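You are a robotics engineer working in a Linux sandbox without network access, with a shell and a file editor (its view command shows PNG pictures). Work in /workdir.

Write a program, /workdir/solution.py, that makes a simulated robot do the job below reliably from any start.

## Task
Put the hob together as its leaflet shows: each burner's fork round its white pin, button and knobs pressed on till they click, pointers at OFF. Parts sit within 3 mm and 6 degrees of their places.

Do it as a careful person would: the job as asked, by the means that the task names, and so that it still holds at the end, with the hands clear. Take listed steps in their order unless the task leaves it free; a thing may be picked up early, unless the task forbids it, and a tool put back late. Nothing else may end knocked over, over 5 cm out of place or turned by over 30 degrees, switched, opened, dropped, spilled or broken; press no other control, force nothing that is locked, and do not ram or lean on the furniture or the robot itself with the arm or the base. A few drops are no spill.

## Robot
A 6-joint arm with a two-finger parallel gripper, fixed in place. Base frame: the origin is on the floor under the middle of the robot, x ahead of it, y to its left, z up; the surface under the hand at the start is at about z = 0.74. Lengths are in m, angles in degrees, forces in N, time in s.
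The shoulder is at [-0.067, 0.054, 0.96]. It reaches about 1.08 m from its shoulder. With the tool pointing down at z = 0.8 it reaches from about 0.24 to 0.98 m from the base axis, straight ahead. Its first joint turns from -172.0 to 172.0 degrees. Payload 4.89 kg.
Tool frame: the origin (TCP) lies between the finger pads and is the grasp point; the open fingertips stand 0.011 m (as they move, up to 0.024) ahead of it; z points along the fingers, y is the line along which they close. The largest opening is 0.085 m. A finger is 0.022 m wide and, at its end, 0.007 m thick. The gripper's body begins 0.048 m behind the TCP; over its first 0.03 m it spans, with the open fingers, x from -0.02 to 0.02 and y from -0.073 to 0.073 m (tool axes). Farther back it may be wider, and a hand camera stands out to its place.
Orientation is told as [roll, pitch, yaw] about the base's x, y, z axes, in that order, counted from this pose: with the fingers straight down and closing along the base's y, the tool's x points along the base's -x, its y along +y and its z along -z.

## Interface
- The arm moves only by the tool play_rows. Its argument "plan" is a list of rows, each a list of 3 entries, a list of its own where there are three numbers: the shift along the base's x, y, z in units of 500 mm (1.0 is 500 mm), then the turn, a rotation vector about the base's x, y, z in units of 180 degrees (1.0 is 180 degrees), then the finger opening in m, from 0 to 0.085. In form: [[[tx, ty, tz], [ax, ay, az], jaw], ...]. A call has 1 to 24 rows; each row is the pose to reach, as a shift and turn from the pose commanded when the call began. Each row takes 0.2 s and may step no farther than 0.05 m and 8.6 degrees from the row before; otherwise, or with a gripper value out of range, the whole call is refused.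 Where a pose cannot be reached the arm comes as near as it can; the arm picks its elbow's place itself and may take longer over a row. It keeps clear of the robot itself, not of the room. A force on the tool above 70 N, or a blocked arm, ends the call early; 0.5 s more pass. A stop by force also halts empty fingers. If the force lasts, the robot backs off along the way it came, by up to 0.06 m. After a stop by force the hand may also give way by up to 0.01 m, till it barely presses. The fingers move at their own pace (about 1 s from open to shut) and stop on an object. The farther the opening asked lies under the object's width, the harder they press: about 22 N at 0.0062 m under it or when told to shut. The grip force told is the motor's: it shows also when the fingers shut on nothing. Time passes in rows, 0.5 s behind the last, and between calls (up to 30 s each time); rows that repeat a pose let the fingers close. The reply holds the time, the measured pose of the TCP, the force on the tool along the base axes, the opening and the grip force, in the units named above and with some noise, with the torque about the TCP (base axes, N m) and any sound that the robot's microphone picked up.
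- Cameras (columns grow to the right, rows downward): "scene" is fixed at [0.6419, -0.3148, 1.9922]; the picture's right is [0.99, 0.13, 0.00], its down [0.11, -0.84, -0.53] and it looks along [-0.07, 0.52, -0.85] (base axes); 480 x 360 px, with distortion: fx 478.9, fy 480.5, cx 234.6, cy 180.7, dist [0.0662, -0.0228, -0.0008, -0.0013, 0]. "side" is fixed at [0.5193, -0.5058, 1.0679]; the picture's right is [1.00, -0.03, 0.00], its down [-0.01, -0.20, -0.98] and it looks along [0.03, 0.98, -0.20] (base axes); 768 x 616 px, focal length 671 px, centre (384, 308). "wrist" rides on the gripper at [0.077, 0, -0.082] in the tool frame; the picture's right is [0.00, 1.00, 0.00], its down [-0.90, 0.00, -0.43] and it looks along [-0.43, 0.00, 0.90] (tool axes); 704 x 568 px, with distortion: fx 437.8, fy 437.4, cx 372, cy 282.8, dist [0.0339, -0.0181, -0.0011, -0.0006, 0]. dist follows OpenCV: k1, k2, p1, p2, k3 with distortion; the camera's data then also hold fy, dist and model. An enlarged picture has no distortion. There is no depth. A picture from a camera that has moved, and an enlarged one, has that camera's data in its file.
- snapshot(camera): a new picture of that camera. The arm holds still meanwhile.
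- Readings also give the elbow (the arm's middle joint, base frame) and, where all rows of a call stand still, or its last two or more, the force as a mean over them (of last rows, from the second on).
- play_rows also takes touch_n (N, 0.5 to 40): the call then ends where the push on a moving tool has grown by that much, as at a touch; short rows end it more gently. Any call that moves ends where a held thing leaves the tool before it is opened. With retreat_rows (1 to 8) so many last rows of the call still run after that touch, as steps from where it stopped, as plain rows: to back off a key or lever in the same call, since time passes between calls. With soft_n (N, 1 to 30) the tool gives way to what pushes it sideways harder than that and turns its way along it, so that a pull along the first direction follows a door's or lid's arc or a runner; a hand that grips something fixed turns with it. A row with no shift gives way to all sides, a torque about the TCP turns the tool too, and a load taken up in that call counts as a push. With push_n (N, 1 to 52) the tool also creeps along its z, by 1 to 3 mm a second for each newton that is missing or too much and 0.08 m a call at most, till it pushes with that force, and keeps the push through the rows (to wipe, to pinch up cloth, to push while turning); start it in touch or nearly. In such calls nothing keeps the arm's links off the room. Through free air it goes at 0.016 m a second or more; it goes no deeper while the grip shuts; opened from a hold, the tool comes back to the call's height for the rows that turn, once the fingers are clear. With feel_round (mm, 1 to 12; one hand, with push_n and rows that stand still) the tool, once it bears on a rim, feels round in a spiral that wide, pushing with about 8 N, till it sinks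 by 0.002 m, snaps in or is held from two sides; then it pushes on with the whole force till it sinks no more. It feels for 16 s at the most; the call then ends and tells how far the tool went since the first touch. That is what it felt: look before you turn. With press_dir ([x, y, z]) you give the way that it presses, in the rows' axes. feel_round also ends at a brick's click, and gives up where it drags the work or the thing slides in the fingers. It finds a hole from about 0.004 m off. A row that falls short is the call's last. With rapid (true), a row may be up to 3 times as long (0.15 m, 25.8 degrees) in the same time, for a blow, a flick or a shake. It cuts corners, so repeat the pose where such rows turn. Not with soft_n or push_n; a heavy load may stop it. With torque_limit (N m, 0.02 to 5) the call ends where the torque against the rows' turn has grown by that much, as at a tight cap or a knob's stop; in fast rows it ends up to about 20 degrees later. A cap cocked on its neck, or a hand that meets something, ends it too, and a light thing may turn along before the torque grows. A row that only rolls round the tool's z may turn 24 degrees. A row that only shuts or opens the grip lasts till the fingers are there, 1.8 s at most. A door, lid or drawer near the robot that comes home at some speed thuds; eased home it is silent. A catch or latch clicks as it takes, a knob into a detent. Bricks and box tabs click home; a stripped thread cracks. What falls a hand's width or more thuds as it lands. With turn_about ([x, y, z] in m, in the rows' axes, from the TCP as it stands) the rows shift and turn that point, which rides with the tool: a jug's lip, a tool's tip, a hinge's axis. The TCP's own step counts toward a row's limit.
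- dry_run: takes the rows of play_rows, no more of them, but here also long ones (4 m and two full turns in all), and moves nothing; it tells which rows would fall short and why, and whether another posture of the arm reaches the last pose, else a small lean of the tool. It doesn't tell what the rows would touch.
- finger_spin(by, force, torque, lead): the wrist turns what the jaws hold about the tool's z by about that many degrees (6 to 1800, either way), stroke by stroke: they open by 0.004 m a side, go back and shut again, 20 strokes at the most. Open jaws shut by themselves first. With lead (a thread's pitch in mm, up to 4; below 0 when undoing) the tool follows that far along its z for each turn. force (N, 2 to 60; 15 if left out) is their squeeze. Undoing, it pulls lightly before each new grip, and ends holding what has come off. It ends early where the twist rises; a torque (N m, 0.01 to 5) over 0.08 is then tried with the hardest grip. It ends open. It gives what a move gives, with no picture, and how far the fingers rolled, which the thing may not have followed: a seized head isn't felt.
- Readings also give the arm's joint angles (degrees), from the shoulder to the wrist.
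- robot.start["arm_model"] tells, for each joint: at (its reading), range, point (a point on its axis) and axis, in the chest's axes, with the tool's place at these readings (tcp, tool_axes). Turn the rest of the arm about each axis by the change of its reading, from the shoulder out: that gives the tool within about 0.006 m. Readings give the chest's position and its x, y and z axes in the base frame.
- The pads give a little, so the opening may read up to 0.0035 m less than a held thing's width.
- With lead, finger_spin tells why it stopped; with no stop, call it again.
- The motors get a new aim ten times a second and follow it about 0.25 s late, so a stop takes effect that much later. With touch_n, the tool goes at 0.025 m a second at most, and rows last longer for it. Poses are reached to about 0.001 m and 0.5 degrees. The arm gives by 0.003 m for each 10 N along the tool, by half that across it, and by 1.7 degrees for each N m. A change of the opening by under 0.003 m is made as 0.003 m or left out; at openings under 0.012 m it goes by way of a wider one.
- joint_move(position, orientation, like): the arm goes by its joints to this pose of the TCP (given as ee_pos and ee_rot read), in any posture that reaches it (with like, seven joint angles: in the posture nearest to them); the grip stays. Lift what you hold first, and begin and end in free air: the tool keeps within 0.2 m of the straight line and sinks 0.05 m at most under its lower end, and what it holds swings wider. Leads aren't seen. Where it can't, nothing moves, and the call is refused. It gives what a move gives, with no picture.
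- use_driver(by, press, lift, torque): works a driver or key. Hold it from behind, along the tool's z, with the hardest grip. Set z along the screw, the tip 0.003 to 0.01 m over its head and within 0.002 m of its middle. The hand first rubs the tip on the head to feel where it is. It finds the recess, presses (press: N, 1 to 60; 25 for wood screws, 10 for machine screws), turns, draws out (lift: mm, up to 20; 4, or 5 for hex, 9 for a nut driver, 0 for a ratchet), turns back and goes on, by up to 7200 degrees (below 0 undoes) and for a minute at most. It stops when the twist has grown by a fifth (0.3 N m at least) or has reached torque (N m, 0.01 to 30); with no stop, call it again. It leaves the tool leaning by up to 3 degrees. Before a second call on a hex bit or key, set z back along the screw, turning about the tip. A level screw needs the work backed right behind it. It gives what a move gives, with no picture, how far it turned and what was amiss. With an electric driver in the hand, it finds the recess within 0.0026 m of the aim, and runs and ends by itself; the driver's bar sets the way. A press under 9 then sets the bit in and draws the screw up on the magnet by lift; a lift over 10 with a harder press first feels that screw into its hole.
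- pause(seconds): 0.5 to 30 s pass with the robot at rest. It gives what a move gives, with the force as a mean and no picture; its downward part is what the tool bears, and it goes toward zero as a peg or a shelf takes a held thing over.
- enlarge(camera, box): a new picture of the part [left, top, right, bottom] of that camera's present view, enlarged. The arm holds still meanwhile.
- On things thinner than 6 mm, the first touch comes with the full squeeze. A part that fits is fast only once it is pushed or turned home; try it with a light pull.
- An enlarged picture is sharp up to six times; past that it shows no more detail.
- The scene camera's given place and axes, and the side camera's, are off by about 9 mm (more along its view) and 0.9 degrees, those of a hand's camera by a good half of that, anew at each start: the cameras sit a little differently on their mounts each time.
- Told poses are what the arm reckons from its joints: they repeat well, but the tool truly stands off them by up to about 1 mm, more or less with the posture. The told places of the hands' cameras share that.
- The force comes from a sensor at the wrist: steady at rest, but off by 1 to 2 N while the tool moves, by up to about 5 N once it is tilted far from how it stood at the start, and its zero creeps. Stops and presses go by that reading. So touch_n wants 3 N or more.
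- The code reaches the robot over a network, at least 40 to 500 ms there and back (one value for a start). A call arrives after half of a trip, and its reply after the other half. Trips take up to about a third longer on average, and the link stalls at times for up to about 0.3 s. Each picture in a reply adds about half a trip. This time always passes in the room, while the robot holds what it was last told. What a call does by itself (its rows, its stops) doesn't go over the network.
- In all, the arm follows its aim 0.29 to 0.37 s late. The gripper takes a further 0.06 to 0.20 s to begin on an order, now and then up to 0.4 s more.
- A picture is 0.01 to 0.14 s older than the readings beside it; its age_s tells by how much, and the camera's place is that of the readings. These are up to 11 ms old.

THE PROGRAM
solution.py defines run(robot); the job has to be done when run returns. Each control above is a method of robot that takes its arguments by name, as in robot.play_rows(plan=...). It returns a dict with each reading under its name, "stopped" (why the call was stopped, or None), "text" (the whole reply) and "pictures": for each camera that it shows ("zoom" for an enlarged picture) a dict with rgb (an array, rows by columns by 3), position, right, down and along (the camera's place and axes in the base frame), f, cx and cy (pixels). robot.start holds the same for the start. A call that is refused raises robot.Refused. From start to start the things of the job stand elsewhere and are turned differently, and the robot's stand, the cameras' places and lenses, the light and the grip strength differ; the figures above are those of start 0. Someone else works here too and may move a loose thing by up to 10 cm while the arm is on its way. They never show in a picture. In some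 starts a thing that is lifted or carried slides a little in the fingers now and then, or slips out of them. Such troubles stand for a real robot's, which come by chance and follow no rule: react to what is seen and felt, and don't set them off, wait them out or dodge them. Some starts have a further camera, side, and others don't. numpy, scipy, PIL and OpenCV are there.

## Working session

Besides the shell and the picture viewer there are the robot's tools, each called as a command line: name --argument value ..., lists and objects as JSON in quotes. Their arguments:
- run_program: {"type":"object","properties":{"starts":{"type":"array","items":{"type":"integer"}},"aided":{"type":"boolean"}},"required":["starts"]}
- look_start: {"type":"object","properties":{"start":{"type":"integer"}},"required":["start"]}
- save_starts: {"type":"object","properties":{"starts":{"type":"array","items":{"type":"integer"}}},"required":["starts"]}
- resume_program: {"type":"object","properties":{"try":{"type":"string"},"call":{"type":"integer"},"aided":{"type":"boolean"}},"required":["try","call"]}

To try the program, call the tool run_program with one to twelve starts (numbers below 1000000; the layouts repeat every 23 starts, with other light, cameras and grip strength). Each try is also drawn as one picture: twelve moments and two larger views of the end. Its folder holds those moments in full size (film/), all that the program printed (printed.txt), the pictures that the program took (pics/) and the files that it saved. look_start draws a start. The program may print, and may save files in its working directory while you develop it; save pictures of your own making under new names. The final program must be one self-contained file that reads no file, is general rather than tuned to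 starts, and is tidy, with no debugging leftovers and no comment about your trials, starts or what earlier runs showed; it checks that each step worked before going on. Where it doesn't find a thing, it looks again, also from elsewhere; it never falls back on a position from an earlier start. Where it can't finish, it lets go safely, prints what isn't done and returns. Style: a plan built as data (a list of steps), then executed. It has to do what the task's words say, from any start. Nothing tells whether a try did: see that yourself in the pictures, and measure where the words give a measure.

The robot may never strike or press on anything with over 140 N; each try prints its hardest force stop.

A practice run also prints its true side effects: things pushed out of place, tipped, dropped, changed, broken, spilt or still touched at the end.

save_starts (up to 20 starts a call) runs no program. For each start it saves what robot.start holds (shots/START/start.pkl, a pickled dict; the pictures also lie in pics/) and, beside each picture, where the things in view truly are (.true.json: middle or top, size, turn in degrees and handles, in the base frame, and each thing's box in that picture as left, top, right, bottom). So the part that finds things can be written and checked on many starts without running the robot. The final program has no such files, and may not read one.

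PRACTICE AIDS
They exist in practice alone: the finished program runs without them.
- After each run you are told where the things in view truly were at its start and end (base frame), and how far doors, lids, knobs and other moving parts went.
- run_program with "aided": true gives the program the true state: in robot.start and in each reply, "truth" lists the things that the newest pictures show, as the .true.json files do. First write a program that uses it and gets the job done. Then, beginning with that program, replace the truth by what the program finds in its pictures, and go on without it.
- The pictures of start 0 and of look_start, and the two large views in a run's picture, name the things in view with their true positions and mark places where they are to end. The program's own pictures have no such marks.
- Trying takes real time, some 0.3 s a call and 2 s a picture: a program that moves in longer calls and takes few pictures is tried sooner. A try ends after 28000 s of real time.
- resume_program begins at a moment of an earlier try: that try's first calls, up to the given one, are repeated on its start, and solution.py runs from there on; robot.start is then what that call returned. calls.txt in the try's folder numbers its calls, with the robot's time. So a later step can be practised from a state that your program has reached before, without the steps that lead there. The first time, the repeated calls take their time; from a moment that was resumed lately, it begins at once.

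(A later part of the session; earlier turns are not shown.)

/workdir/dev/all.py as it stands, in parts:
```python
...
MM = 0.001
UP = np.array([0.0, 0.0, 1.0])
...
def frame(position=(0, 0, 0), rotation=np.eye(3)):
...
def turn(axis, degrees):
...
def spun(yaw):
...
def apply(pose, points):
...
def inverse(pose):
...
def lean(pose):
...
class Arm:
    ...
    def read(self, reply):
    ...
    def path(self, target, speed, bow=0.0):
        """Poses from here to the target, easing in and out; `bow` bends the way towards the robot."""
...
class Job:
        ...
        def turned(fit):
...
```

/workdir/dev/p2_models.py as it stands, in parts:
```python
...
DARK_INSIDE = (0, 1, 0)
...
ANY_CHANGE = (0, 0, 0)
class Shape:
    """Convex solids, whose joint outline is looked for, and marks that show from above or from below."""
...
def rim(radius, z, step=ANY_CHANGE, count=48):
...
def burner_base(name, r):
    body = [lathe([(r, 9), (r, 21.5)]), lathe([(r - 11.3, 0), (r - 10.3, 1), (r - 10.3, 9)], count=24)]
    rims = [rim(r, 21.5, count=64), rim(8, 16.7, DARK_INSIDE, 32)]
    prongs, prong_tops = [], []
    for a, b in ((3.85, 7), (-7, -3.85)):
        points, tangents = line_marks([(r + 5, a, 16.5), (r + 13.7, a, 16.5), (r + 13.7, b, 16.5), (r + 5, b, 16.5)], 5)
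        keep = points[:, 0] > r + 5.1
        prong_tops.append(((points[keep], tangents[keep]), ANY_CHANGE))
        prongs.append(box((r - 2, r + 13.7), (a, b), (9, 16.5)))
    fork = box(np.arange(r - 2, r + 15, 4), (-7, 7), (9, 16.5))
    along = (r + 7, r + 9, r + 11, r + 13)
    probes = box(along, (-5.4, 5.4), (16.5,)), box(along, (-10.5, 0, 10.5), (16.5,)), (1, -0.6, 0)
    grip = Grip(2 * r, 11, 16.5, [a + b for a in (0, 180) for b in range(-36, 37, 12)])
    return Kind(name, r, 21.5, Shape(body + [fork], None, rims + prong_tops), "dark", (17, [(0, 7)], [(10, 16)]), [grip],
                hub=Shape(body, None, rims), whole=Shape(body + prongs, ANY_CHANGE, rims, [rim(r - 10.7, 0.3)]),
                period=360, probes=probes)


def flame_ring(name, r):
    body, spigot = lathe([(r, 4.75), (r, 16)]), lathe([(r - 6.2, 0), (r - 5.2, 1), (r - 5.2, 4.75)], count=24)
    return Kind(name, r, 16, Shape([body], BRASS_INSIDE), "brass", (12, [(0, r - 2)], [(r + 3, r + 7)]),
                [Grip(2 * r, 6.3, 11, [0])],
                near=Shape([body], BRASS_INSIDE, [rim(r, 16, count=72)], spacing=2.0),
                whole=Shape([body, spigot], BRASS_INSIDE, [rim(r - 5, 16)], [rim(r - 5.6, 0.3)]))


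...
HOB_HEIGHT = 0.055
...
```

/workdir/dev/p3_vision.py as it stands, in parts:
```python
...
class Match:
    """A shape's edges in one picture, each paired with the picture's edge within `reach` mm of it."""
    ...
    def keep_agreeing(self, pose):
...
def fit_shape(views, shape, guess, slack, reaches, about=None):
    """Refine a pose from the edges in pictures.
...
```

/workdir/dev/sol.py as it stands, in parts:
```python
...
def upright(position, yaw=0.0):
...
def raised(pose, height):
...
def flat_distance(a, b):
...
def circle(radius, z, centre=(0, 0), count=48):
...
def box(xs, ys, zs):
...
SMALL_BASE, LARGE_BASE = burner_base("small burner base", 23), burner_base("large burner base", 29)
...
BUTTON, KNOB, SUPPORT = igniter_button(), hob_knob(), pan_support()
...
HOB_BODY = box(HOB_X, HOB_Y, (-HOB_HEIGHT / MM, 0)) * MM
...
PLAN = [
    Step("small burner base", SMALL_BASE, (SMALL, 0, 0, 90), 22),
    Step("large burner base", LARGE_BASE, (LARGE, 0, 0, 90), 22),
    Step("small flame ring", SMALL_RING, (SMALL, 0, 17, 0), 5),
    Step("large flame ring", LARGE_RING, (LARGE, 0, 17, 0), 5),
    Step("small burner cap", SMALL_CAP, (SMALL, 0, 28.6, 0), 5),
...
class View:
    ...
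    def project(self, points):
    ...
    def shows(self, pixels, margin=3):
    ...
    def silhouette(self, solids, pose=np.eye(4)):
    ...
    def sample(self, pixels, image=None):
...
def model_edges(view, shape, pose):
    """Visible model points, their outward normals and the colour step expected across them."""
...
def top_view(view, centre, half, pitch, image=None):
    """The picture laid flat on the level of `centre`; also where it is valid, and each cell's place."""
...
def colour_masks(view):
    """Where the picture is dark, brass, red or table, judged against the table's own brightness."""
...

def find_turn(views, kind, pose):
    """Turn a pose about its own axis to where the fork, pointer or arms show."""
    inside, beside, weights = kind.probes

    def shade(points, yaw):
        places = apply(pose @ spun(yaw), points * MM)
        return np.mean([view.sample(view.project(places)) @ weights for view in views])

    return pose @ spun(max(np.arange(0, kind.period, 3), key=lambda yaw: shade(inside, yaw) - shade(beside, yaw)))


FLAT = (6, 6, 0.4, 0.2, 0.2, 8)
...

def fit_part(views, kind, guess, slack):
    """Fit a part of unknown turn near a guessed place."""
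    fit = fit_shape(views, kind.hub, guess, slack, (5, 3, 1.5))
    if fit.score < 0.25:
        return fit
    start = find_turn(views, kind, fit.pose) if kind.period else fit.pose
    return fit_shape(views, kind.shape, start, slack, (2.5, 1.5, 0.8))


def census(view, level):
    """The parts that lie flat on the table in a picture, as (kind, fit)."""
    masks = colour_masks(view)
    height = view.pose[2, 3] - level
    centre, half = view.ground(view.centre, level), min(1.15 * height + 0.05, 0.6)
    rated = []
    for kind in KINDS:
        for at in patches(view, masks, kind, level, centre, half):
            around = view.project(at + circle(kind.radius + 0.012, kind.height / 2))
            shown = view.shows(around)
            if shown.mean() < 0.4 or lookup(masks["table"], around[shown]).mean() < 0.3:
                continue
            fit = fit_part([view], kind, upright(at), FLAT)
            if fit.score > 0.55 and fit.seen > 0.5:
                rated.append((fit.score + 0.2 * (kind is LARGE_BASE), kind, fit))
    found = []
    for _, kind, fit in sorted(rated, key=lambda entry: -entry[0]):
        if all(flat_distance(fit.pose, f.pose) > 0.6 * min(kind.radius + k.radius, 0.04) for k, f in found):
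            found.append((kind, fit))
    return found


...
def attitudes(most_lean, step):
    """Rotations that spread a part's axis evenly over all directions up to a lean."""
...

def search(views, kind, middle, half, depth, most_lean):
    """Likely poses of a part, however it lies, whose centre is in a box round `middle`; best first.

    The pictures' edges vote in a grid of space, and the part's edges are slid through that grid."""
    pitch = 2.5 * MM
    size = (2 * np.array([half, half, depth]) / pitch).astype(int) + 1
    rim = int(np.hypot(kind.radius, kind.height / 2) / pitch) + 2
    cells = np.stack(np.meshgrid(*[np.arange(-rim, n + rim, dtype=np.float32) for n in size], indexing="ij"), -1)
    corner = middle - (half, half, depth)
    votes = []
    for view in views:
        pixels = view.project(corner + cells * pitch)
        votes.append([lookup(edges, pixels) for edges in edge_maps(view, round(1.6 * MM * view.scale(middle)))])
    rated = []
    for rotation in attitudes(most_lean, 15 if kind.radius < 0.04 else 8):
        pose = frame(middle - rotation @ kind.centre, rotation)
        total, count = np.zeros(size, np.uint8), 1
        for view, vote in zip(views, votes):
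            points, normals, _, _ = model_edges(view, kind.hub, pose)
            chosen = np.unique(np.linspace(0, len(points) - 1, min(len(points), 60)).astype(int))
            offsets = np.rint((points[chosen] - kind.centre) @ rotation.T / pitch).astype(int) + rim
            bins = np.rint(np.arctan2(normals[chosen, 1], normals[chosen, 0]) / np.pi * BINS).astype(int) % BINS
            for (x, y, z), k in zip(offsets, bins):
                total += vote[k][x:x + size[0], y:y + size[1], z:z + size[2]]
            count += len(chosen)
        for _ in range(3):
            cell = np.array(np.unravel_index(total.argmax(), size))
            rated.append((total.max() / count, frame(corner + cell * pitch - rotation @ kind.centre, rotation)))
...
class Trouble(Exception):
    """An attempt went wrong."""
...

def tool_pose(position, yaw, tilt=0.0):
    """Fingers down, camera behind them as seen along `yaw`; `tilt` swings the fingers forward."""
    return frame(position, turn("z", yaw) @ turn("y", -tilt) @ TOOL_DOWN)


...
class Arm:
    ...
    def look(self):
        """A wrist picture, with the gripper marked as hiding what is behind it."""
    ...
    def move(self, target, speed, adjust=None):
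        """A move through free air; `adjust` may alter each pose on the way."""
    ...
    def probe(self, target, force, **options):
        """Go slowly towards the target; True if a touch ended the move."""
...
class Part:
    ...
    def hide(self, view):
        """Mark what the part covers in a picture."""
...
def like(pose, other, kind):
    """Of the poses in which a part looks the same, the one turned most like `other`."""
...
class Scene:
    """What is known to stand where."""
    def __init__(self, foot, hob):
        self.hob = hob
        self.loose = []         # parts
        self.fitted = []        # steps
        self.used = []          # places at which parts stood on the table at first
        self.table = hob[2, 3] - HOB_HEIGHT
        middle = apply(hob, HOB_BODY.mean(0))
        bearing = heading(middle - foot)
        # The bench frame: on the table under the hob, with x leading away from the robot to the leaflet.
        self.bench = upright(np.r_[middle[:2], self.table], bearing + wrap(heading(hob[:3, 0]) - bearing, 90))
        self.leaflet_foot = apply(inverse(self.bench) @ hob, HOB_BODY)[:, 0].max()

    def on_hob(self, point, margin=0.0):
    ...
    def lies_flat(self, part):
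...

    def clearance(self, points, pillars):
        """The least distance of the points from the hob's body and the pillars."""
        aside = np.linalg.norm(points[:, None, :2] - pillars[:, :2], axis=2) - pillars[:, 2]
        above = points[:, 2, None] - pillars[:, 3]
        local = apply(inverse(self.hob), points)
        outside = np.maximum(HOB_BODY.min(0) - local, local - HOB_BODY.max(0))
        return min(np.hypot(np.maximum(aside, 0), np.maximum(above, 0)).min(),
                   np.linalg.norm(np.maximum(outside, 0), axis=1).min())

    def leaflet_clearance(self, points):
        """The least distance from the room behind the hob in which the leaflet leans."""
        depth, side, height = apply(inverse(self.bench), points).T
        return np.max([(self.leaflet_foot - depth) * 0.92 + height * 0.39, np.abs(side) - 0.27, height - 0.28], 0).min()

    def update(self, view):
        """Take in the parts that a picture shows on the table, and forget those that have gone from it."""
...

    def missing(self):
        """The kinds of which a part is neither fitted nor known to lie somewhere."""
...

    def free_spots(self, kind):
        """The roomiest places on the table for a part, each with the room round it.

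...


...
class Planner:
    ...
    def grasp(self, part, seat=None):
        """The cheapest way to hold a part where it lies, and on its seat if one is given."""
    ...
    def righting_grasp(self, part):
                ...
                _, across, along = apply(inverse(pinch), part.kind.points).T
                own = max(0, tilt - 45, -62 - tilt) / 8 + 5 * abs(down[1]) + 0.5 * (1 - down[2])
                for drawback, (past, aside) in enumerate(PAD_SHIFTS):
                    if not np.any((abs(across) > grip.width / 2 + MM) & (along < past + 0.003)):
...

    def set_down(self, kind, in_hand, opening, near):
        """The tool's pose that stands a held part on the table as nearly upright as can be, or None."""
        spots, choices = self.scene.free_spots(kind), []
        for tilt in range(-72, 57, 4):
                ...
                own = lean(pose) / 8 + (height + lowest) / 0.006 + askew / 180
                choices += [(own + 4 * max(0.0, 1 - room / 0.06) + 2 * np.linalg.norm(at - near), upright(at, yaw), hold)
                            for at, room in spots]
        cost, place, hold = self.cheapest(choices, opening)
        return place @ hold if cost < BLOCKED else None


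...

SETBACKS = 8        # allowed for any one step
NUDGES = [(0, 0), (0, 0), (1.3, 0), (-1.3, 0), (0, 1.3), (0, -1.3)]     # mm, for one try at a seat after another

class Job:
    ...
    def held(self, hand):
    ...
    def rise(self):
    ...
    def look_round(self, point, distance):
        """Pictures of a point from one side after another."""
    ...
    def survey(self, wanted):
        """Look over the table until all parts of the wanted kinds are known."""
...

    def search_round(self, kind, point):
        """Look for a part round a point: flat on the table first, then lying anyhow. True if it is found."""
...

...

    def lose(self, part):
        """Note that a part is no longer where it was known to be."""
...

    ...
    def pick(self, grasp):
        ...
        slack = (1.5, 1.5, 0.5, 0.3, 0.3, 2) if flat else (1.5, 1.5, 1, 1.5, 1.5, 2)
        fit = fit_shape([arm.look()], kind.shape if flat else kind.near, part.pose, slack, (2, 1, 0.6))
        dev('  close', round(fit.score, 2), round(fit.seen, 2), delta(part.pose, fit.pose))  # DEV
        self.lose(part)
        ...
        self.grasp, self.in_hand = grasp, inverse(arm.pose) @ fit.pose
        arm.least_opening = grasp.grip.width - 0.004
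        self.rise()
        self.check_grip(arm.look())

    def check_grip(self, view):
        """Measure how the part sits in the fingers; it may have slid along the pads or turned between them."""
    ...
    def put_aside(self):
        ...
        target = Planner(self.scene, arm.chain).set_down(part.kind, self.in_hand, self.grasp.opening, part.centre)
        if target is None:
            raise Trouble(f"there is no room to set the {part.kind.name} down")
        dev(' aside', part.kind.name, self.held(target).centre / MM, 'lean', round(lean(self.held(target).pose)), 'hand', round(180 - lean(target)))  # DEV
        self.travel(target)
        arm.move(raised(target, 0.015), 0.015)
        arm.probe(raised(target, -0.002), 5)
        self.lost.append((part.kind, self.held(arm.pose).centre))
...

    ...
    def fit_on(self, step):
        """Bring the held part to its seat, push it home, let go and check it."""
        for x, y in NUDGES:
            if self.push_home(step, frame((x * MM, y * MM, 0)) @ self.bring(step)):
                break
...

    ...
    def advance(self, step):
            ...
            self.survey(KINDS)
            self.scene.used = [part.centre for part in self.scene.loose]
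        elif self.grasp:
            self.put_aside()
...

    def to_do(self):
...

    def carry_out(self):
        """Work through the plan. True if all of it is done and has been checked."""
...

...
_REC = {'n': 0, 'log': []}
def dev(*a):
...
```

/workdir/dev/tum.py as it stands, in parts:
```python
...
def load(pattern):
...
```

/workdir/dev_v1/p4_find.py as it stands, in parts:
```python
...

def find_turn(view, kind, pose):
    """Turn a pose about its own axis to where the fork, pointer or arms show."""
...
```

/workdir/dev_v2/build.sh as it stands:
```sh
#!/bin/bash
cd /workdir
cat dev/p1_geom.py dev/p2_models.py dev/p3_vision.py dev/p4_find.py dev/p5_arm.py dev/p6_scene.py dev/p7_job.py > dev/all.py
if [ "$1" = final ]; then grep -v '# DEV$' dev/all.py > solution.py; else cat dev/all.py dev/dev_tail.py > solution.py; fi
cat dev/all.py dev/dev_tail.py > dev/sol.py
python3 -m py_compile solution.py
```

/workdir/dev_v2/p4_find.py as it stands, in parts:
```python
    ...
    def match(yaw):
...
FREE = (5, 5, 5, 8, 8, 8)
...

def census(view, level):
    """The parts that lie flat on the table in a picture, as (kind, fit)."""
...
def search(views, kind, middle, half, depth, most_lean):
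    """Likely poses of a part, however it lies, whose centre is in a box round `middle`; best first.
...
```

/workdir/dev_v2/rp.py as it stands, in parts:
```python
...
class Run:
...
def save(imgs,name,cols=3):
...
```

View /tmp/a.png

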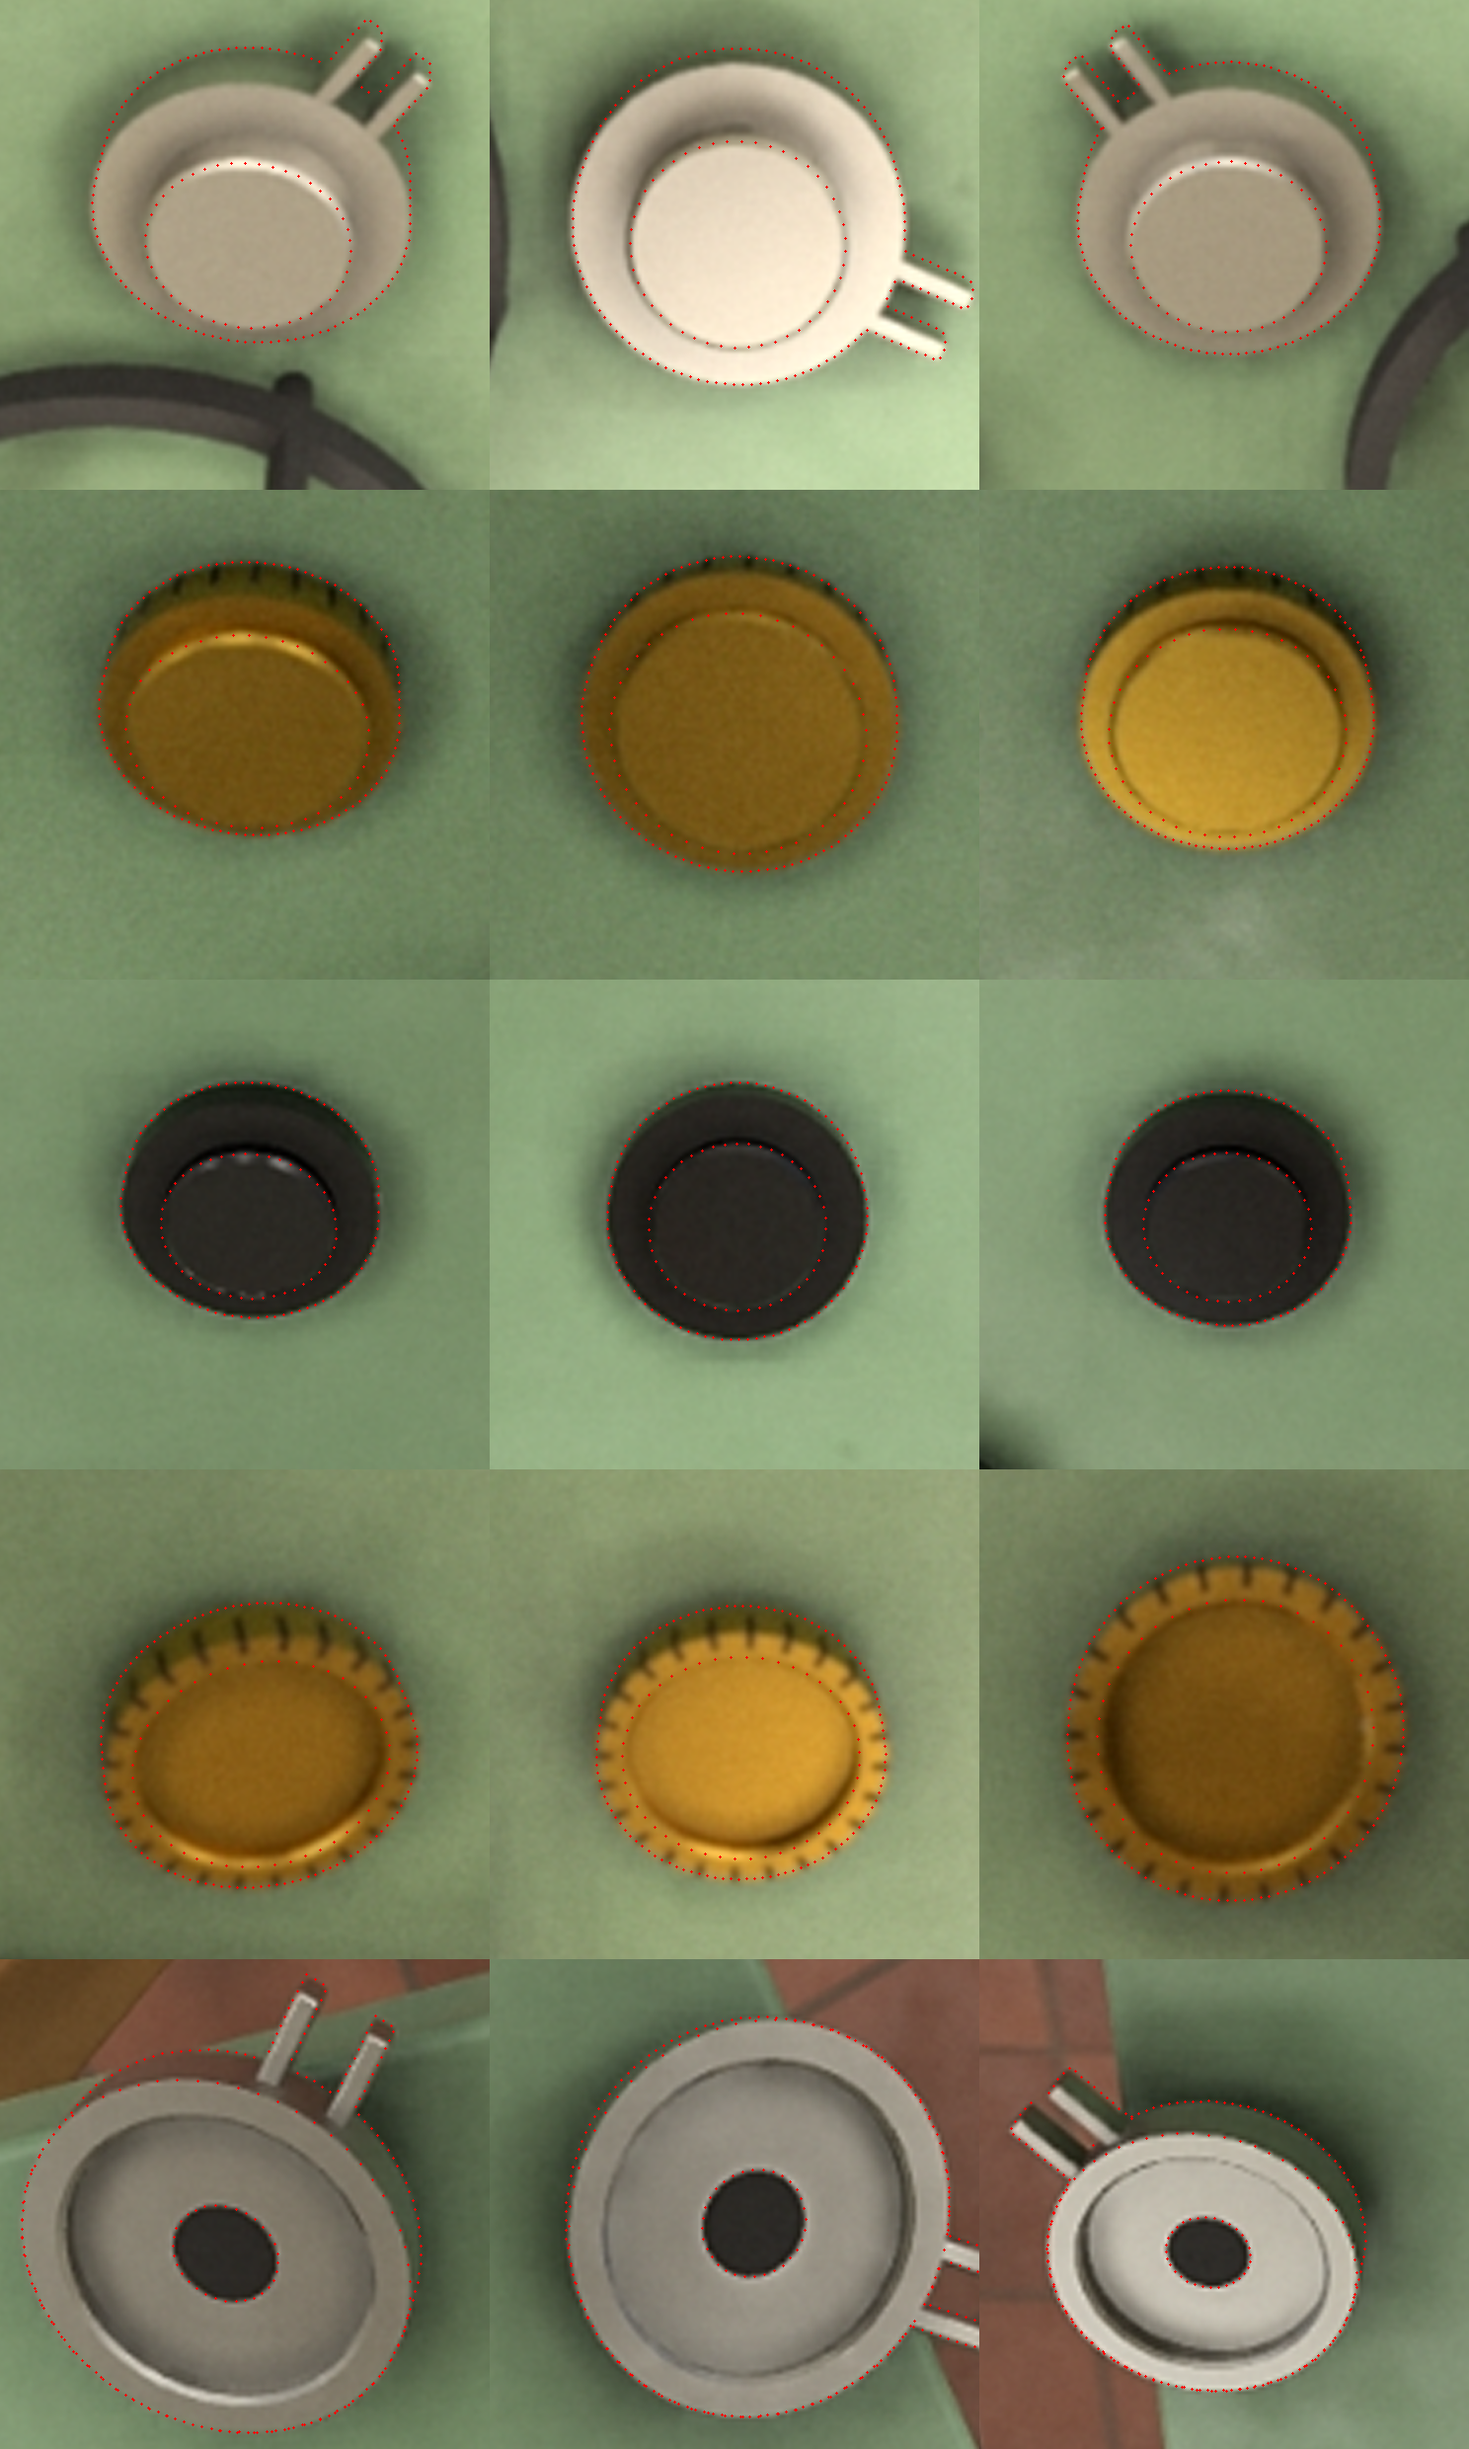

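```bash
cd /workdir; python3 - <<'E'
p='dev/p2_models.py'; s=open(p).read()
s=s.replace('''    rims = [rim(r, 21.5, count=64), rim(8, 16.7, DARK_INSIDE, 32)]
''','''    rims, below = [rim(r, 21.5, count=64), rim(8, 16.7, DARK_INSIDE, 32)], [rim(r, 9, count=64), rim(r - 10.7, 0.3)]
''')
s=s.replace('''hub=Shape(body, None, rims), whole=Shape(body + prongs, ANY_CHANGE, rims, [rim(r - 10.7, 0.3)]),
''','''hub=Shape(body, ANY_CHANGE, rims, below, 3.0), whole=Shape(body + prongs, ANY_CHANGE, rims, below, 2.0),
''')
s=s.replace('''BRASS_INSIDE, [rim(r - 5, 16)], [rim(r - 5.6, 0.3)]))''','''BRASS_INSIDE, [rim(r, 16), rim(r - 5, 16)], [rim(r, 4.75), rim(r - 5.6, 0.3)]))''')
open(p,'w').write(s)
p='dev/p4_find.py'; s=open(p).read()
s=s.replace('''def census(view, level):''','''def agreement(views, shape, pose):
    """How many more of a shape's edges the pictures bear out than belie."""
    matches = [Match(view, shape, pose, 1.0) for view in views]
    return sum(2 * match.keep_agreeing(pose) - match.sought for match in matches)


def turned_over(kind, pose):
    """The pose in which a part's rim stays where it is, but its faces have changed places."""
    middle = frame(UP * kind.grips[-1].bearing)
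    return pose @ middle @ frame(rotation=turn("x", 180)) @ inverse(middle)


def fit_anyhow(views, kind, guesses):
    """Fits of a part near guessed poses, either way up and however it is turned."""
    hubs = []
    for guess in guesses:
        for start in (guess, turned_over(kind, guess)):
            hubs.append(fit_shape(views, kind.hub if kind.period else kind.whole, start, FREE, (5, 3, 1.5)))
    poses = []
    for fit in sorted(hubs, key=lambda fit: -fit.score):
        if all(np.linalg.norm(apply(fit.pose, UP * 0.03) - apply(pose, UP * 0.03)) > 0.003 for pose in poses):
            poses.append(fit.pose)
    fits = []
    for pose in poses[:8]:
        pose = max((pose @ spun(a) for a in np.arange(0, kind.period or 1, 7.5)),
                   key=lambda pose: agreement(views, kind.whole, pose))
        fits.append(fit_shape(views, kind.whole, pose, FREE, (2.5, 1.5, 0.8)))
    return fits


def census(view, level):''')
open(p,'w').write(s)
E
dev/build.sh; cat > dev/t_any.py <<'E'
import sys,time; sys.path.insert(0,'/workdir/dev')
from tum import *
D=load(sys.argv[1] if len(sys.argv)>1 else '016_*')
sel=[int(a) for a in sys.argv[2:]] or range(len(D))
for i in sel:
    kind,at,t,views,hob,parts,run=D[i]
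    table=hob[2,3]-HOB_HEIGHT
    t0=time.time()
    g=search(views,kind,np.r_[at[:2],table+.03],0.1,0.055,180); t1=time.time()
    fits=fit_anyhow(views,kind,g); t2=time.time()
    rows=sorted([(agreement(views,kind.whole,f.pose),round(f.score,2),round(lean(f.pose)),round(np.linalg.norm(apply(f.pose,kind.centre)-t['centre'])/MM),round((apply(f.pose,np.vstack(kind.whole.solids))[:,2].min()-table)/MM,1)) for f in fits])[::-1]
    print(i,kind.name,t['tilt'],'%.0f+%.0fs'%(t1-t0,t2-t1),[tuple(map(float,r)) for r in rows[:4]],flush=True)
E
(OMP_NUM_THREADS=1 python3 dev/t_any.py '016_*' 0 1 2 3 4 5 6 7 8 9 10 11 12 > /tmp/o1 &  OMP_NUM_THREADS=1 python3 dev/t_any.py '016_*' 13 14 15 16 17 18 19 20 21 22 23 24 > /tmp/o2; wait); cat /tmp/o1 /tmp/o2
```

```text
0 small burner base 0 18+11s [(437.0, 0.86, 0.0, 7.0, -0.1), (294.0, 0.74, 180.0, 12.0, 9.0), (-22.0, 0.48, 7.0, 159.0, -10.5), (-24.0, 0.48, 174.0, 158.0, -2.6)]
1 large burner base 180 18+9s [(420.0, 0.82, 179.0, 7.0, -1.0), (305.0, 0.73, 0.0, 11.0, -9.7), (277.0, 0.71, 0.0, 11.0, -9.8), (-10.0, 0.49, 164.0, 10.0, -0.7)]
2 small flame ring 0 13+4s [(431.0, 0.86, 0.0, 1.0, -0.4), (425.0, 0.86, 0.0, 1.0, -0.3), (292.0, 0.76, 180.0, 5.0, 4.5), (179.0, 0.66, 13.0, 2.0, -2.4)]
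3 large flame ring 0 12+3s [(510.0, 0.89, 0.0, 1.0, -0.3), (506.0, 0.89, 0.0, 1.0, -0.2), (386.0, 0.79, 179.0, 5.0, 4.4), (364.0, 0.79, 180.0, 5.0, 4.4)]
4 small burner cap 90 12+4s [(169.0, 0.76, 90.0, 1.0, -0.5), (38.0, 0.56, 90.0, 3.0, -0.6), (-30.0, 0.44, 41.0, 144.0, -7.0), (-38.0, 0.44, 88.0, 12.0, -10.7)]
5 large burner cap 180 12+4s [(389.0, 0.89, 179.0, 1.0, -1.1), (387.0, 0.9, 179.0, 1.0, -1.1), (387.0, 0.89, 179.0, 1.0, -1.1), (320.0, 0.95, 1.0, 3.0, -3.5)]
6 large burner base 90 17+9s [(196.0, 0.71, 90.0, 6.0, -0.0), (74.0, 0.59, 90.0, 12.0, 0.5), (-66.0, 0.4, 90.0, 10.0, -11.9), (-70.0, 0.42, 97.0, 5.0, -0.7)]
7 small flame ring 0 12+4s [(401.0, 0.87, 1.0, 1.0, -0.3), (399.0, 0.85, 1.0, 1.0, -0.3), (278.0, 0.75, 179.0, 4.0, 4.3), (75.0, 0.55, 167.0, 4.0, -0.7)]
8 large flame ring 0 8+4s [(446.0, 0.84, 0.0, 2.0, -0.6), (428.0, 0.83, 0.0, 1.0, -0.6), (356.0, 0.78, 180.0, 3.0, 4.0), (130.0, 0.61, 6.0, 1.0, -2.3)]
9 small burner cap 180 9+3s [(203.0, 0.86, 2.0, 4.0, -3.7), (171.0, 0.7, 178.0, 2.0, -1.3), (69.0, 0.6, 16.0, 171.0, -6.5), (64.0, 0.57, 163.0, 170.0, -5.4)]
10 large burner cap 180 7+2s [(345.0, 0.85, 179.0, 2.0, -1.3), (337.0, 0.84, 179.0, 2.0, -1.3), (296.0, 0.93, 1.0, 4.0, -3.7), (296.0, 0.93, 1.0, 4.0, -3.7)]
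11 igniter button 86 6+2s [(80.0, 0.77, 84.0, 1.0, -1.2), (56.0, 0.65, 96.0, 1.0, -0.5), (1.0, 0.5, 27.0, 1.0, -0.5), (-1.0, 0.5, 61.0, 1.0, -2.8)]
12 small flame ring 0 7+3s [(449.0, 0.89, 0.0, 1.0, -0.3), (309.0, 0.77, 180.0, 4.0, 4.4), (199.0, 0.64, 176.0, 4.0, 2.8), (88.0, 0.59, 26.0, 3.0, -7.3)]
13 large flame ring 180 13+4s [(521.0, 0.91, 0.0, 6.0, -5.5), (502.0, 0.9, 179.0, 1.0, -1.2), (492.0, 0.89, 179.0, 1.0, -1.2), (88.0, 0.57, 12.0, 6.0, -10.6)]
14 small burner cap 180 11+4s [(323.0, 0.89, 179.0, 1.0, -0.8), (264.0, 0.97, 1.0, 3.0, -3.1), (264.0, 0.97, 1.0, 3.0, -3.1), (260.0, 0.96, 1.0, 3.0, -3.1)]
15 large burner cap 180 14+4s [(411.0, 0.92, 179.0, 2.0, -1.1), (405.0, 0.91, 179.0, 2.0, -1.1), (399.0, 0.91, 179.0, 2.0, -1.1), (391.0, 0.9, 179.0, 2.0, -1.1)]
16 igniter button 89 10+2s [(84.0, 0.75, 88.0, 1.0, -0.5), (44.0, 0.65, 89.0, 1.0, -0.8), (-14.0, 0.46, 47.0, 75.0, 5.4), (-30.0, 0.4, 37.0, 71.0, 5.5)]
17 knob 95 12+8s [(112.0, 0.71, 94.0, 1.0, -0.9), (-37.0, 0.43, 87.0, 3.0, -1.8), (-41.0, 0.43, 85.0, 16.0, -1.1), (-47.0, 0.39, 148.0, 22.0, -23.8)]
18 small burner base 4 12+7s [(452.0, 0.89, 4.0, 7.0, 0.4), (284.0, 0.73, 176.0, 11.0, 8.6), (16.0, 0.51, 144.0, 11.0, -2.6), (15.0, 0.5, 153.0, 11.0, 0.4)]
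19 large burner base 0 17+10s [(543.0, 0.92, 0.0, 7.0, -0.2), (284.0, 0.71, 180.0, 11.0, 8.8), (157.0, 0.62, 17.0, 5.0, -5.8), (122.0, 0.6, 0.0, 125.0, -9.9)]
20 small flame ring 0 13+5s [(408.0, 0.86, 0.0, 1.0, -0.1), (272.0, 0.74, 179.0, 4.0, 4.5), (81.0, 0.58, 13.0, 3.0, -5.7), (69.0, 0.55, 25.0, 1.0, -5.9)]
21 small burner cap 180 12+4s [(346.0, 0.91, 180.0, 2.0, -0.6), (342.0, 0.9, 179.0, 2.0, -0.6), (340.0, 0.9, 180.0, 2.0, -0.6), (314.0, 0.85, 178.0, 2.0, -0.5)]
22 large burner cap 180 9+3s [(407.0, 0.91, 180.0, 2.0, -0.8), (403.0, 0.91, 180.0, 2.0, -0.9), (314.0, 0.94, 0.0, 4.0, -3.1), (310.0, 0.94, 0.0, 4.0, -3.1)]
23 igniter button 89 7+2s [(127.0, 0.94, 89.0, 2.0, -0.6), (125.0, 0.94, 89.0, 2.0, -0.6), (123.0, 0.93, 89.0, 2.0, -0.6), (57.0, 0.63, 99.0, 2.0, -0.8)]
24 knob 124 8+4s [(164.0, 0.84, 121.0, 2.0, -0.3), (10.0, 0.52, 173.0, 132.0, -5.9), (8.0, 0.53, 167.0, 131.0, -4.2), (-4.0, 0.5, 159.0, 133.0, -6.0)]
```

```bash
cd /workdir; python3 - <<'E'
p='dev/p4_find.py'; s=open(p).read()
s=s.replace('''def census(view, level):
    """The parts that lie flat on the table in a picture, as (kind, fit)."""
    masks = colour_masks(view)
''','''def census(view, masks, level):
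    """The parts that lie flat on the table in a picture, as (kind, fit)."""
''')
s=s.replace('''    poses = []
    for fit in sorted(hubs, key=lambda fit: -fit.score):
        if all(np.linalg.norm(apply(fit.pose, UP * 0.03) - apply(pose, UP * 0.03)) > 0.003 for pose in poses):
            poses.append(fit.pose)
    fits = []
''','''    poses, fits = [], []
    for fit in sorted(hubs, key=lambda fit: -fit.score):
        if all(np.linalg.norm(apply(fit.pose, UP * 0.03) - apply(pose, UP * 0.03)) > 0.003 for pose in poses):
            poses.append(fit.pose)
''')
s=s.replace('''        for start in (guess, turned_over(kind, guess)):
''','''        for start in [guess] if kind is SUPPORT else [guess, turned_over(kind, guess)]:
''')
s=s.replace('''def search(views, kind, middle, half, depth, most_lean):
''','''def search(views, kind, middle, half=0.1, depth=0.055):
''')
s=s.replace("for rotation in attitudes(most_lean, 15 if kind.radius < 0.04 else 8):","for rotation in attitudes(60, 8) if kind is SUPPORT else attitudes(180, 15):")
s=s.replace("model_edges(view, kind.hub, pose)\n            chosen","model_edges(view, kind.hub if kind.period else kind.whole, pose)\n            chosen")
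old=s[s.index('def fit_part'):s.index('def agreement')]
s=s.replace(old,'''def fit_flat(view, kind, place):
    """Fit a part of unknown turn that stands upright near a place."""
    fit = fit_shape([view], kind.hub, upright(place), FLAT, (5, 3, 1.5))
    if fit.score < 0.25:
        return fit
    start = find_turn(view, kind, fit.pose) if kind.period else fit.pose
    return fit_shape([view], kind.shape, start, FLAT, (2.5, 1.5, 0.8))


''')
s=s.replace("fit = fit_part([view], kind, upright(at), FLAT)","fit = fit_flat(view, kind, at)")
s=s.replace("def find_turn(views, kind, pose):","def find_turn(view, kind, pose):")
s=s.replace('''        places = apply(pose @ spun(yaw), points * MM)
        return np.mean([view.sample(view.project(places)) @ weights for view in views])
''','''        return np.mean(view.sample(view.project(apply(pose @ spun(yaw), points * MM))) @ weights)
''')
open(p,'w').write(s)

p='dev/p6_scene.py'; s=open(p).read()
s=s.replace('''        self.used = []          # places at which parts stood on the table at first
''','''        self.bare = set()       # x, y in cm at which the table's top has been seen
''')
old=s[s.index('    def clearance('):s.index('    def leaflet_clearance')]
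s=s.replace(old,'''    def hob_clearance(self, points):
        """The least distance of the points from the hob's body; below zero inside it."""
        local = apply(inverse(self.hob), points)
        outside = np.maximum(HOB_BODY.min(0) - local, local - HOB_BODY.max(0))
        return (np.linalg.norm(np.maximum(outside, 0), axis=1) + np.minimum(outside.max(1), 0)).min()

    def clearance(self, points, pillars):
        """The least distance of the points from the hob's body and the pillars."""
        aside = np.linalg.norm(points[:, None, :2] - pillars[:, :2], axis=2) - pillars[:, 2]
        above = points[:, 2, None] - pillars[:, 3]
        return min(np.hypot(np.maximum(aside, 0), np.maximum(above, 0)).min(), max(0.0, self.hob_clearance(points)))

''')
old=s[s.index('    def update('):s.index('    def missing')]
s=s.replace(old,'''    def misfit(self, part):
        """By how much a part is sunk into the table or the hob, or hangs in the air; infinite if in another's place."""
        for other in self.parts():
            if (other.kind is SUPPORT) == (part.kind is SUPPORT) and np.linalg.norm(other.centre - part.centre) < 0.008:
                return np.inf
        points = apply(part.pose, np.vstack(part.kind.whole.solids))
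        gap = min(points[:, 2].min() - self.table, self.hob_clearance(points))
        return -gap if gap < 0 else min(gap, self.clearance(points, self.pillars()))

    def chart(self, view, table):
        """Note where a picture shows the table's top."""
        flat, valid, places = top_view(view, np.r_[view.pose[:2, 3], self.table], 0.5, 0.01, table.astype(np.float32))
        solid = cv2.morphologyEx((valid & (flat > 0.9)).astype(np.uint8), cv2.MORPH_OPEN, np.ones((7, 7)))
        self.bare.update(map(tuple, np.rint(places[solid > 0, :2] * 100).astype(int).tolist()))

    def update(self, view):
        """Take in the parts that a picture shows on the table, and forget those that have gone from it."""
        view = copy.copy(view)
        view.hidden = view.hidden | view.silhouette([HOB_BODY], self.hob)
        for part in self.parts():
            if not self.lies_flat(part):
                part.hide(view)
        masks, seen = colour_masks(view), []
        self.chart(view, masks["table"])
        for kind, fit in census(view, masks, self.table):
            known = [part for part in self.loose if part.kind is kind and flat_distance(part.pose, fit.pose) < 0.015]
            if known and self.lies_flat(known[0]):
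                known[0].pose = like(fit.pose, known[0].pose, kind)
            if not self.on_hob(fit.pose[:3, 3]):
                seen.append(known[0] if known else Part(kind, fit.pose))
        kept = [part for part in self.loose if part not in seen and not self.gone(part, view, seen)]
        self.loose = []
        for part in seen + kept:
            if part.kind in self.missing():
                self.loose.append(part)

    def gone(self, part, view, seen):
        """Whether a picture shows a part's place on the table empty, or taken by one of the parts seen."""
        if not self.lies_flat(part):
            return False
        if any(flat_distance(part.pose, other.pose) < 0.015 for other in seen):
            return True
        around = view.project(apply(part.pose, circle(part.kind.radius + 0.004, part.kind.height / 2)))
        return view.shows(around).mean() > 0.9 and fit_shape([view], part.kind.shape, part.pose, FLAT, (2, 1)).score < 0.55

''')
old=s[s.index('    def free_spots'):]
s=s.replace(old,'''    def table_places(self, pitch):
        """A grid of places on the table in front of the leaflet, each with its distance from the table's edge."""
        if not self.bare:
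            return []
        edge = cv2.convexHull(np.array(list(self.bare), np.float32) / 100)
        steps = np.arange(-0.9, 0.9, pitch)
        places = [(at, cv2.pointPolygonTest(edge, tuple(at[:2]), True)) for at in apply(self.bench, box(steps, steps, (0,)))]
        return [(at, inside) for at, inside in places if inside > 0 and self.leaflet_clearance(at[None]) > 0]

    def free_spots(self, kind, near):
        """Places for a part that have room, are well inside the table's edges and not far from `near`, with costs."""
        pillars, rated, spots = self.pillars(), [], []
        for at, inside in self.table_places(0.02):
            room = min(self.clearance(at[None], pillars), self.leaflet_clearance(at[None]), inside - 0.02) - kind.radius
            if room > 0.004:
                reach = np.linalg.norm(at - self.foot - UP * self.table)
                rated.append((4 * max(0.0, 1 - room / 0.06) + 4 * max(0.0, 1 - inside / 0.18)
                              + 2 * np.linalg.norm(at - near) + 20 * max(0.0, reach - 0.85), at))
        for cost, at in sorted(rated, key=lambda entry: entry[0]):
            if all(np.linalg.norm(at - other) > 0.06 for _, other in spots):
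                spots.append((cost, at))
        return spots[:8]
''')
s=s.replace('''        self.hob = hob
        self.loose''','''        self.foot, self.hob = foot, hob
        self.loose''')
open(p,'w').write(s)

p='dev/p5_arm.py'; s=open(p).read()
s=s.replace('''def tool_pose(''','''class Hopeless(Exception):
    """The job cannot be finished."""


def tool_pose(''',1)
open(p,'w').write(s)

p='dev/p7_job.py'; s=open(p).read()
s=s.replace('''                own = max(0, tilt - 45, -62 - tilt) / 8 + 5 * abs(down[1]) + 0.5 * (1 - down[2])
''','''                put = tool_pose((0, 0, 0), 0, np.clip(tilt, -62, 45)) @ inverse(pinch)
                topple = apply(put, part.kind.centre)[2] - apply(put, part.kind.points)[:, 2].min()
                own = lean(put) / 8 + topple / 0.006 + 5 * abs(down[1]) + 0.5 * (1 - down[2])
''')
s=s.replace("spots, choices = self.scene.free_spots(kind), []","spots, choices = self.scene.free_spots(kind, near), []")
s=s.replace('''                choices += [(own + 4 * max(0.0, 1 - room / 0.06) + 2 * np.linalg.norm(at - near), upright(at, yaw), hold)
                            for at, room in spots]
''','''                choices += [(own + cost, upright(at, yaw), hold) for cost, at in spots]
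''')
old=s[s.index('    def search_round'):s.index('    def lose(')]
s=s.replace(old,'''    def examine(self, kind, point, guess=None):
        """Look at a place from several sides for a part that may lie anyhow. True if it is found."""
        scene = self.scene
        middle = np.r_[point[:2], scene.table + (0.06 if scene.on_hob(point, 0.05) else 0.03)]
        views = list(islice(self.look_round(middle, 0.3), 3))
        if len(views) < 2:
            return False

        def rated(guesses, least):
            parts = [Part(kind, fit.pose) for fit in fit_anyhow(views, kind, guesses) if fit.score > least and fit.seen > 0.5]
            dev('  examine', kind.name, least, [(agreement(views, kind.whole, p.pose), round(scene.misfit(p) / MM, 1), round(lean(p.pose)), (p.centre / MM).round()) for p in parts[:4]])  # DEV
            return [(agreement(views, kind.whole, part.pose) - 60 * max(0.0, scene.misfit(part) / MM - 1.3), part)
                    for part in parts if scene.misfit(part) < 0.004]

        found = (guess is not None and rated([guess], 0.7)) or rated(search(views, kind, middle), 0.52)
        if found:
            scene.loose.append(max(found, key=lambda entry: entry[0])[1])
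        return bool(found)

    def glimpse(self, kind, point):
        """Look for a part in plain view, round a point or else all over the table, and make sure how it lies."""
        scene, known = self.scene, list(self.scene.loose)
        if point is None:
            self.survey([kind])
        for view in [] if point is None else islice(self.look_round(np.r_[point[:2], scene.table], 0.34), 1):
            scene.update(view)
        new = [part for part in scene.loose if part.kind is kind and part not in known]
        scene.loose = [part for part in scene.loose if part not in new]
        return any(self.examine(kind, part.centre, part.pose) for part in new)

    def find(self, kind, point=None):
        """Find a missing part: round where it last was, anywhere in plain view, then place by place."""
        scene = self.scene
        if point is not None and (self.glimpse(kind, point) or self.examine(kind, point)) or self.glimpse(kind, None):
            return
        last = scene.hob[:3, 3] if point is None else point
        for place, _ in sorted(scene.table_places(0.15), key=lambda entry: np.linalg.norm(entry[0] - last)):
            if self.glimpse(kind, place) or self.examine(kind, place):
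                return
        raise Hopeless(f"the {kind.name} was not found")

''')
s=s.replace('''        fit = fit_shape([arm.look()], kind.shape if flat else kind.near, part.pose, slack, (2, 1, 0.6))
''','''        fit = fit_shape([arm.look()], kind.shape if flat else kind.whole, part.pose, slack, (2, 1, 0.6))
''')
s=s.replace('''        arm.least_opening = grasp.grip.width - 0.004
        self.rise()
        self.check_grip(arm.look())
''','''        arm.least_opening = grasp.grip.width - 0.004
        self.rise()
''')
s=s.replace('''        """Bring the held part to its seat, push it home, let go and check it."""
''','''        """Bring the held part to its seat, push it home, let go and check it."""
        self.check_grip(self.arm.look())
''')
s=s.replace('''        if target is None:
            raise Trouble(f"there is no room to set the {part.kind.name} down")
''','''        if target is None:
            target = self.grasp.part.pose @ self.grasp.hold
''')
s=s.replace("arm.move(raised(target, 0.015), 0.015)\n        arm.probe(raised(target, -0.002), 5)","arm.move(raised(target, 0.01 + 0.6 * part.kind.radius), 0.015)\n        arm.probe(raised(target, -0.003), 5)")
s=s.replace('''            self.scene.used = [part.centre for part in self.scene.loose]
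''','')
s=s.replace('''SETBACKS = 8        # allowed for any one step
''','''ROUNDS = 30         # of looking, moving and trying that any one step may take
''')
old=s[s.index('    def carry_out'):]
s=s.replace(old,'''    def attempt(self, label, action, *arguments):
        """Do something; if it goes wrong, say so and note whether a part has been lost by it."""
        try:
            return action(*arguments)
        except (Trouble, self.robot.Refused) as trouble:
            print(f"{label}: {trouble}")
            dev('TROUBLE', trouble)  # DEV
            if isinstance(trouble, Dropped) and self.grasp:
                self.lose(self.held(self.arm.pose))
                self.grasp, self.arm.least_opening = None, -1.0
            return False

    def carry_out(self):
        """Work through the plan until all of it is done and has been checked."""
        rounds = dict.fromkeys(PLAN + [None], 0)
        while True:
            step = next(iter(self.to_do()), None)
            label = step.label if step else "last check"
            rounds[step] += 1
            if rounds[step] > ROUNDS:
                raise Hopeless(f"{label}: too many setbacks")
            dev(label)  # DEV
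            if self.attempt(label, self.advance, step):
                return

    def withdraw(self):
        """Set down whatever is held and take the hand clear."""
        for _ in range(3):
            if self.grasp:
                self.attempt("setting down", self.put_aside)
        self.attempt("withdrawing", self.rise)


def run(robot):
    job = Job(robot)
    _REC['job'] = job  # DEV
    try:
        job.carry_out()
        print("The hob is assembled.")
    except Hopeless as reason:
        print(f"Giving up: {reason}.")
        print("Not done:", ", ".join(step.label for step in job.to_do()) or "the last check")
    finally:
        job.withdraw()
''')
open(p,'w').write(s)
E
dev/build.sh; cat > dev/t_cen.py <<'E'
# census regression: old hub vs new on the recorded survey / first-look pictures
import sys,importlib.util; sys.path.insert(0,'/workdir/dev')
from rp import *
spec=importlib.util.spec_from_file_location('old','/workdir/dev_v2/sol.py'); old=importlib.util.module_from_spec(spec); sys.modules['old']=old; spec.loader.exec_module(old)
tiles=[]
for st in sys.argv[1:]:
    r=Run(12,st); sc=Scene(r.arm.chain.foot,r.hob)
    calls=[int(c) for c in re.findall(r'\[(\d+)\] +(?:survey|seen)',r.txt)][:6]
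    for c in calls:
        v=r.view(c); v.hidden=v.hidden|v.silhouette([HOB_BODY],r.hob)
        m=colour_masks(v)
        a={k.name:f for k,f in old.census(v,sc.table) if 'base' in k.name}; b={k.name:f for k,f in census(v,m,sc.table) if 'base' in k.name}
        if c in calls[:3]: sc.chart(v,m['table'])
        for n in set(a)|set(b):
            if n not in a or n not in b or flat_distance(a[n].pose,b[n].pose)>.001 or abs(a[n].score-b[n].score)>.08: print(st,c,n,n in a and round(a[n].score,2),n in b and round(b[n].score,2))
    im=np.zeros((200,200,3),np.uint8); loc=lambda p:tuple(np.rint(apply(inverse(sc.bench),p)[1::-1]*-100+100).astype(int).tolist())
    for x,y in sc.bare: cv2.circle(im,loc((x/100,y/100,.74)),0,(0,120,0),-1)
    for at,ins in sc.table_places(0.15): cv2.circle(im,loc(at),1,(255,255,255),-1)
    for cost,at in sc.free_spots(LARGE_BASE,r.hob[:3,3]): cv2.circle(im,loc(at),1,(255,0,0),-1)
    cv2.circle(im,loc(r.arm.chain.foot),4,(0,0,255),-1)
    tiles.append(cv2.resize(im,None,fx=2,fy=2,interpolation=0))
save(tiles,f'/tmp/c{sys.argv[1]}.png',3)
E
(OMP_NUM_THREADS=1 python3 dev/t_cen.py 14 15 16 17 18 19 & OMP_NUM_THREADS=1 python3 dev/t_cen.py 20 21 22 23 24 25; wait)
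```

```text
(no output)
```

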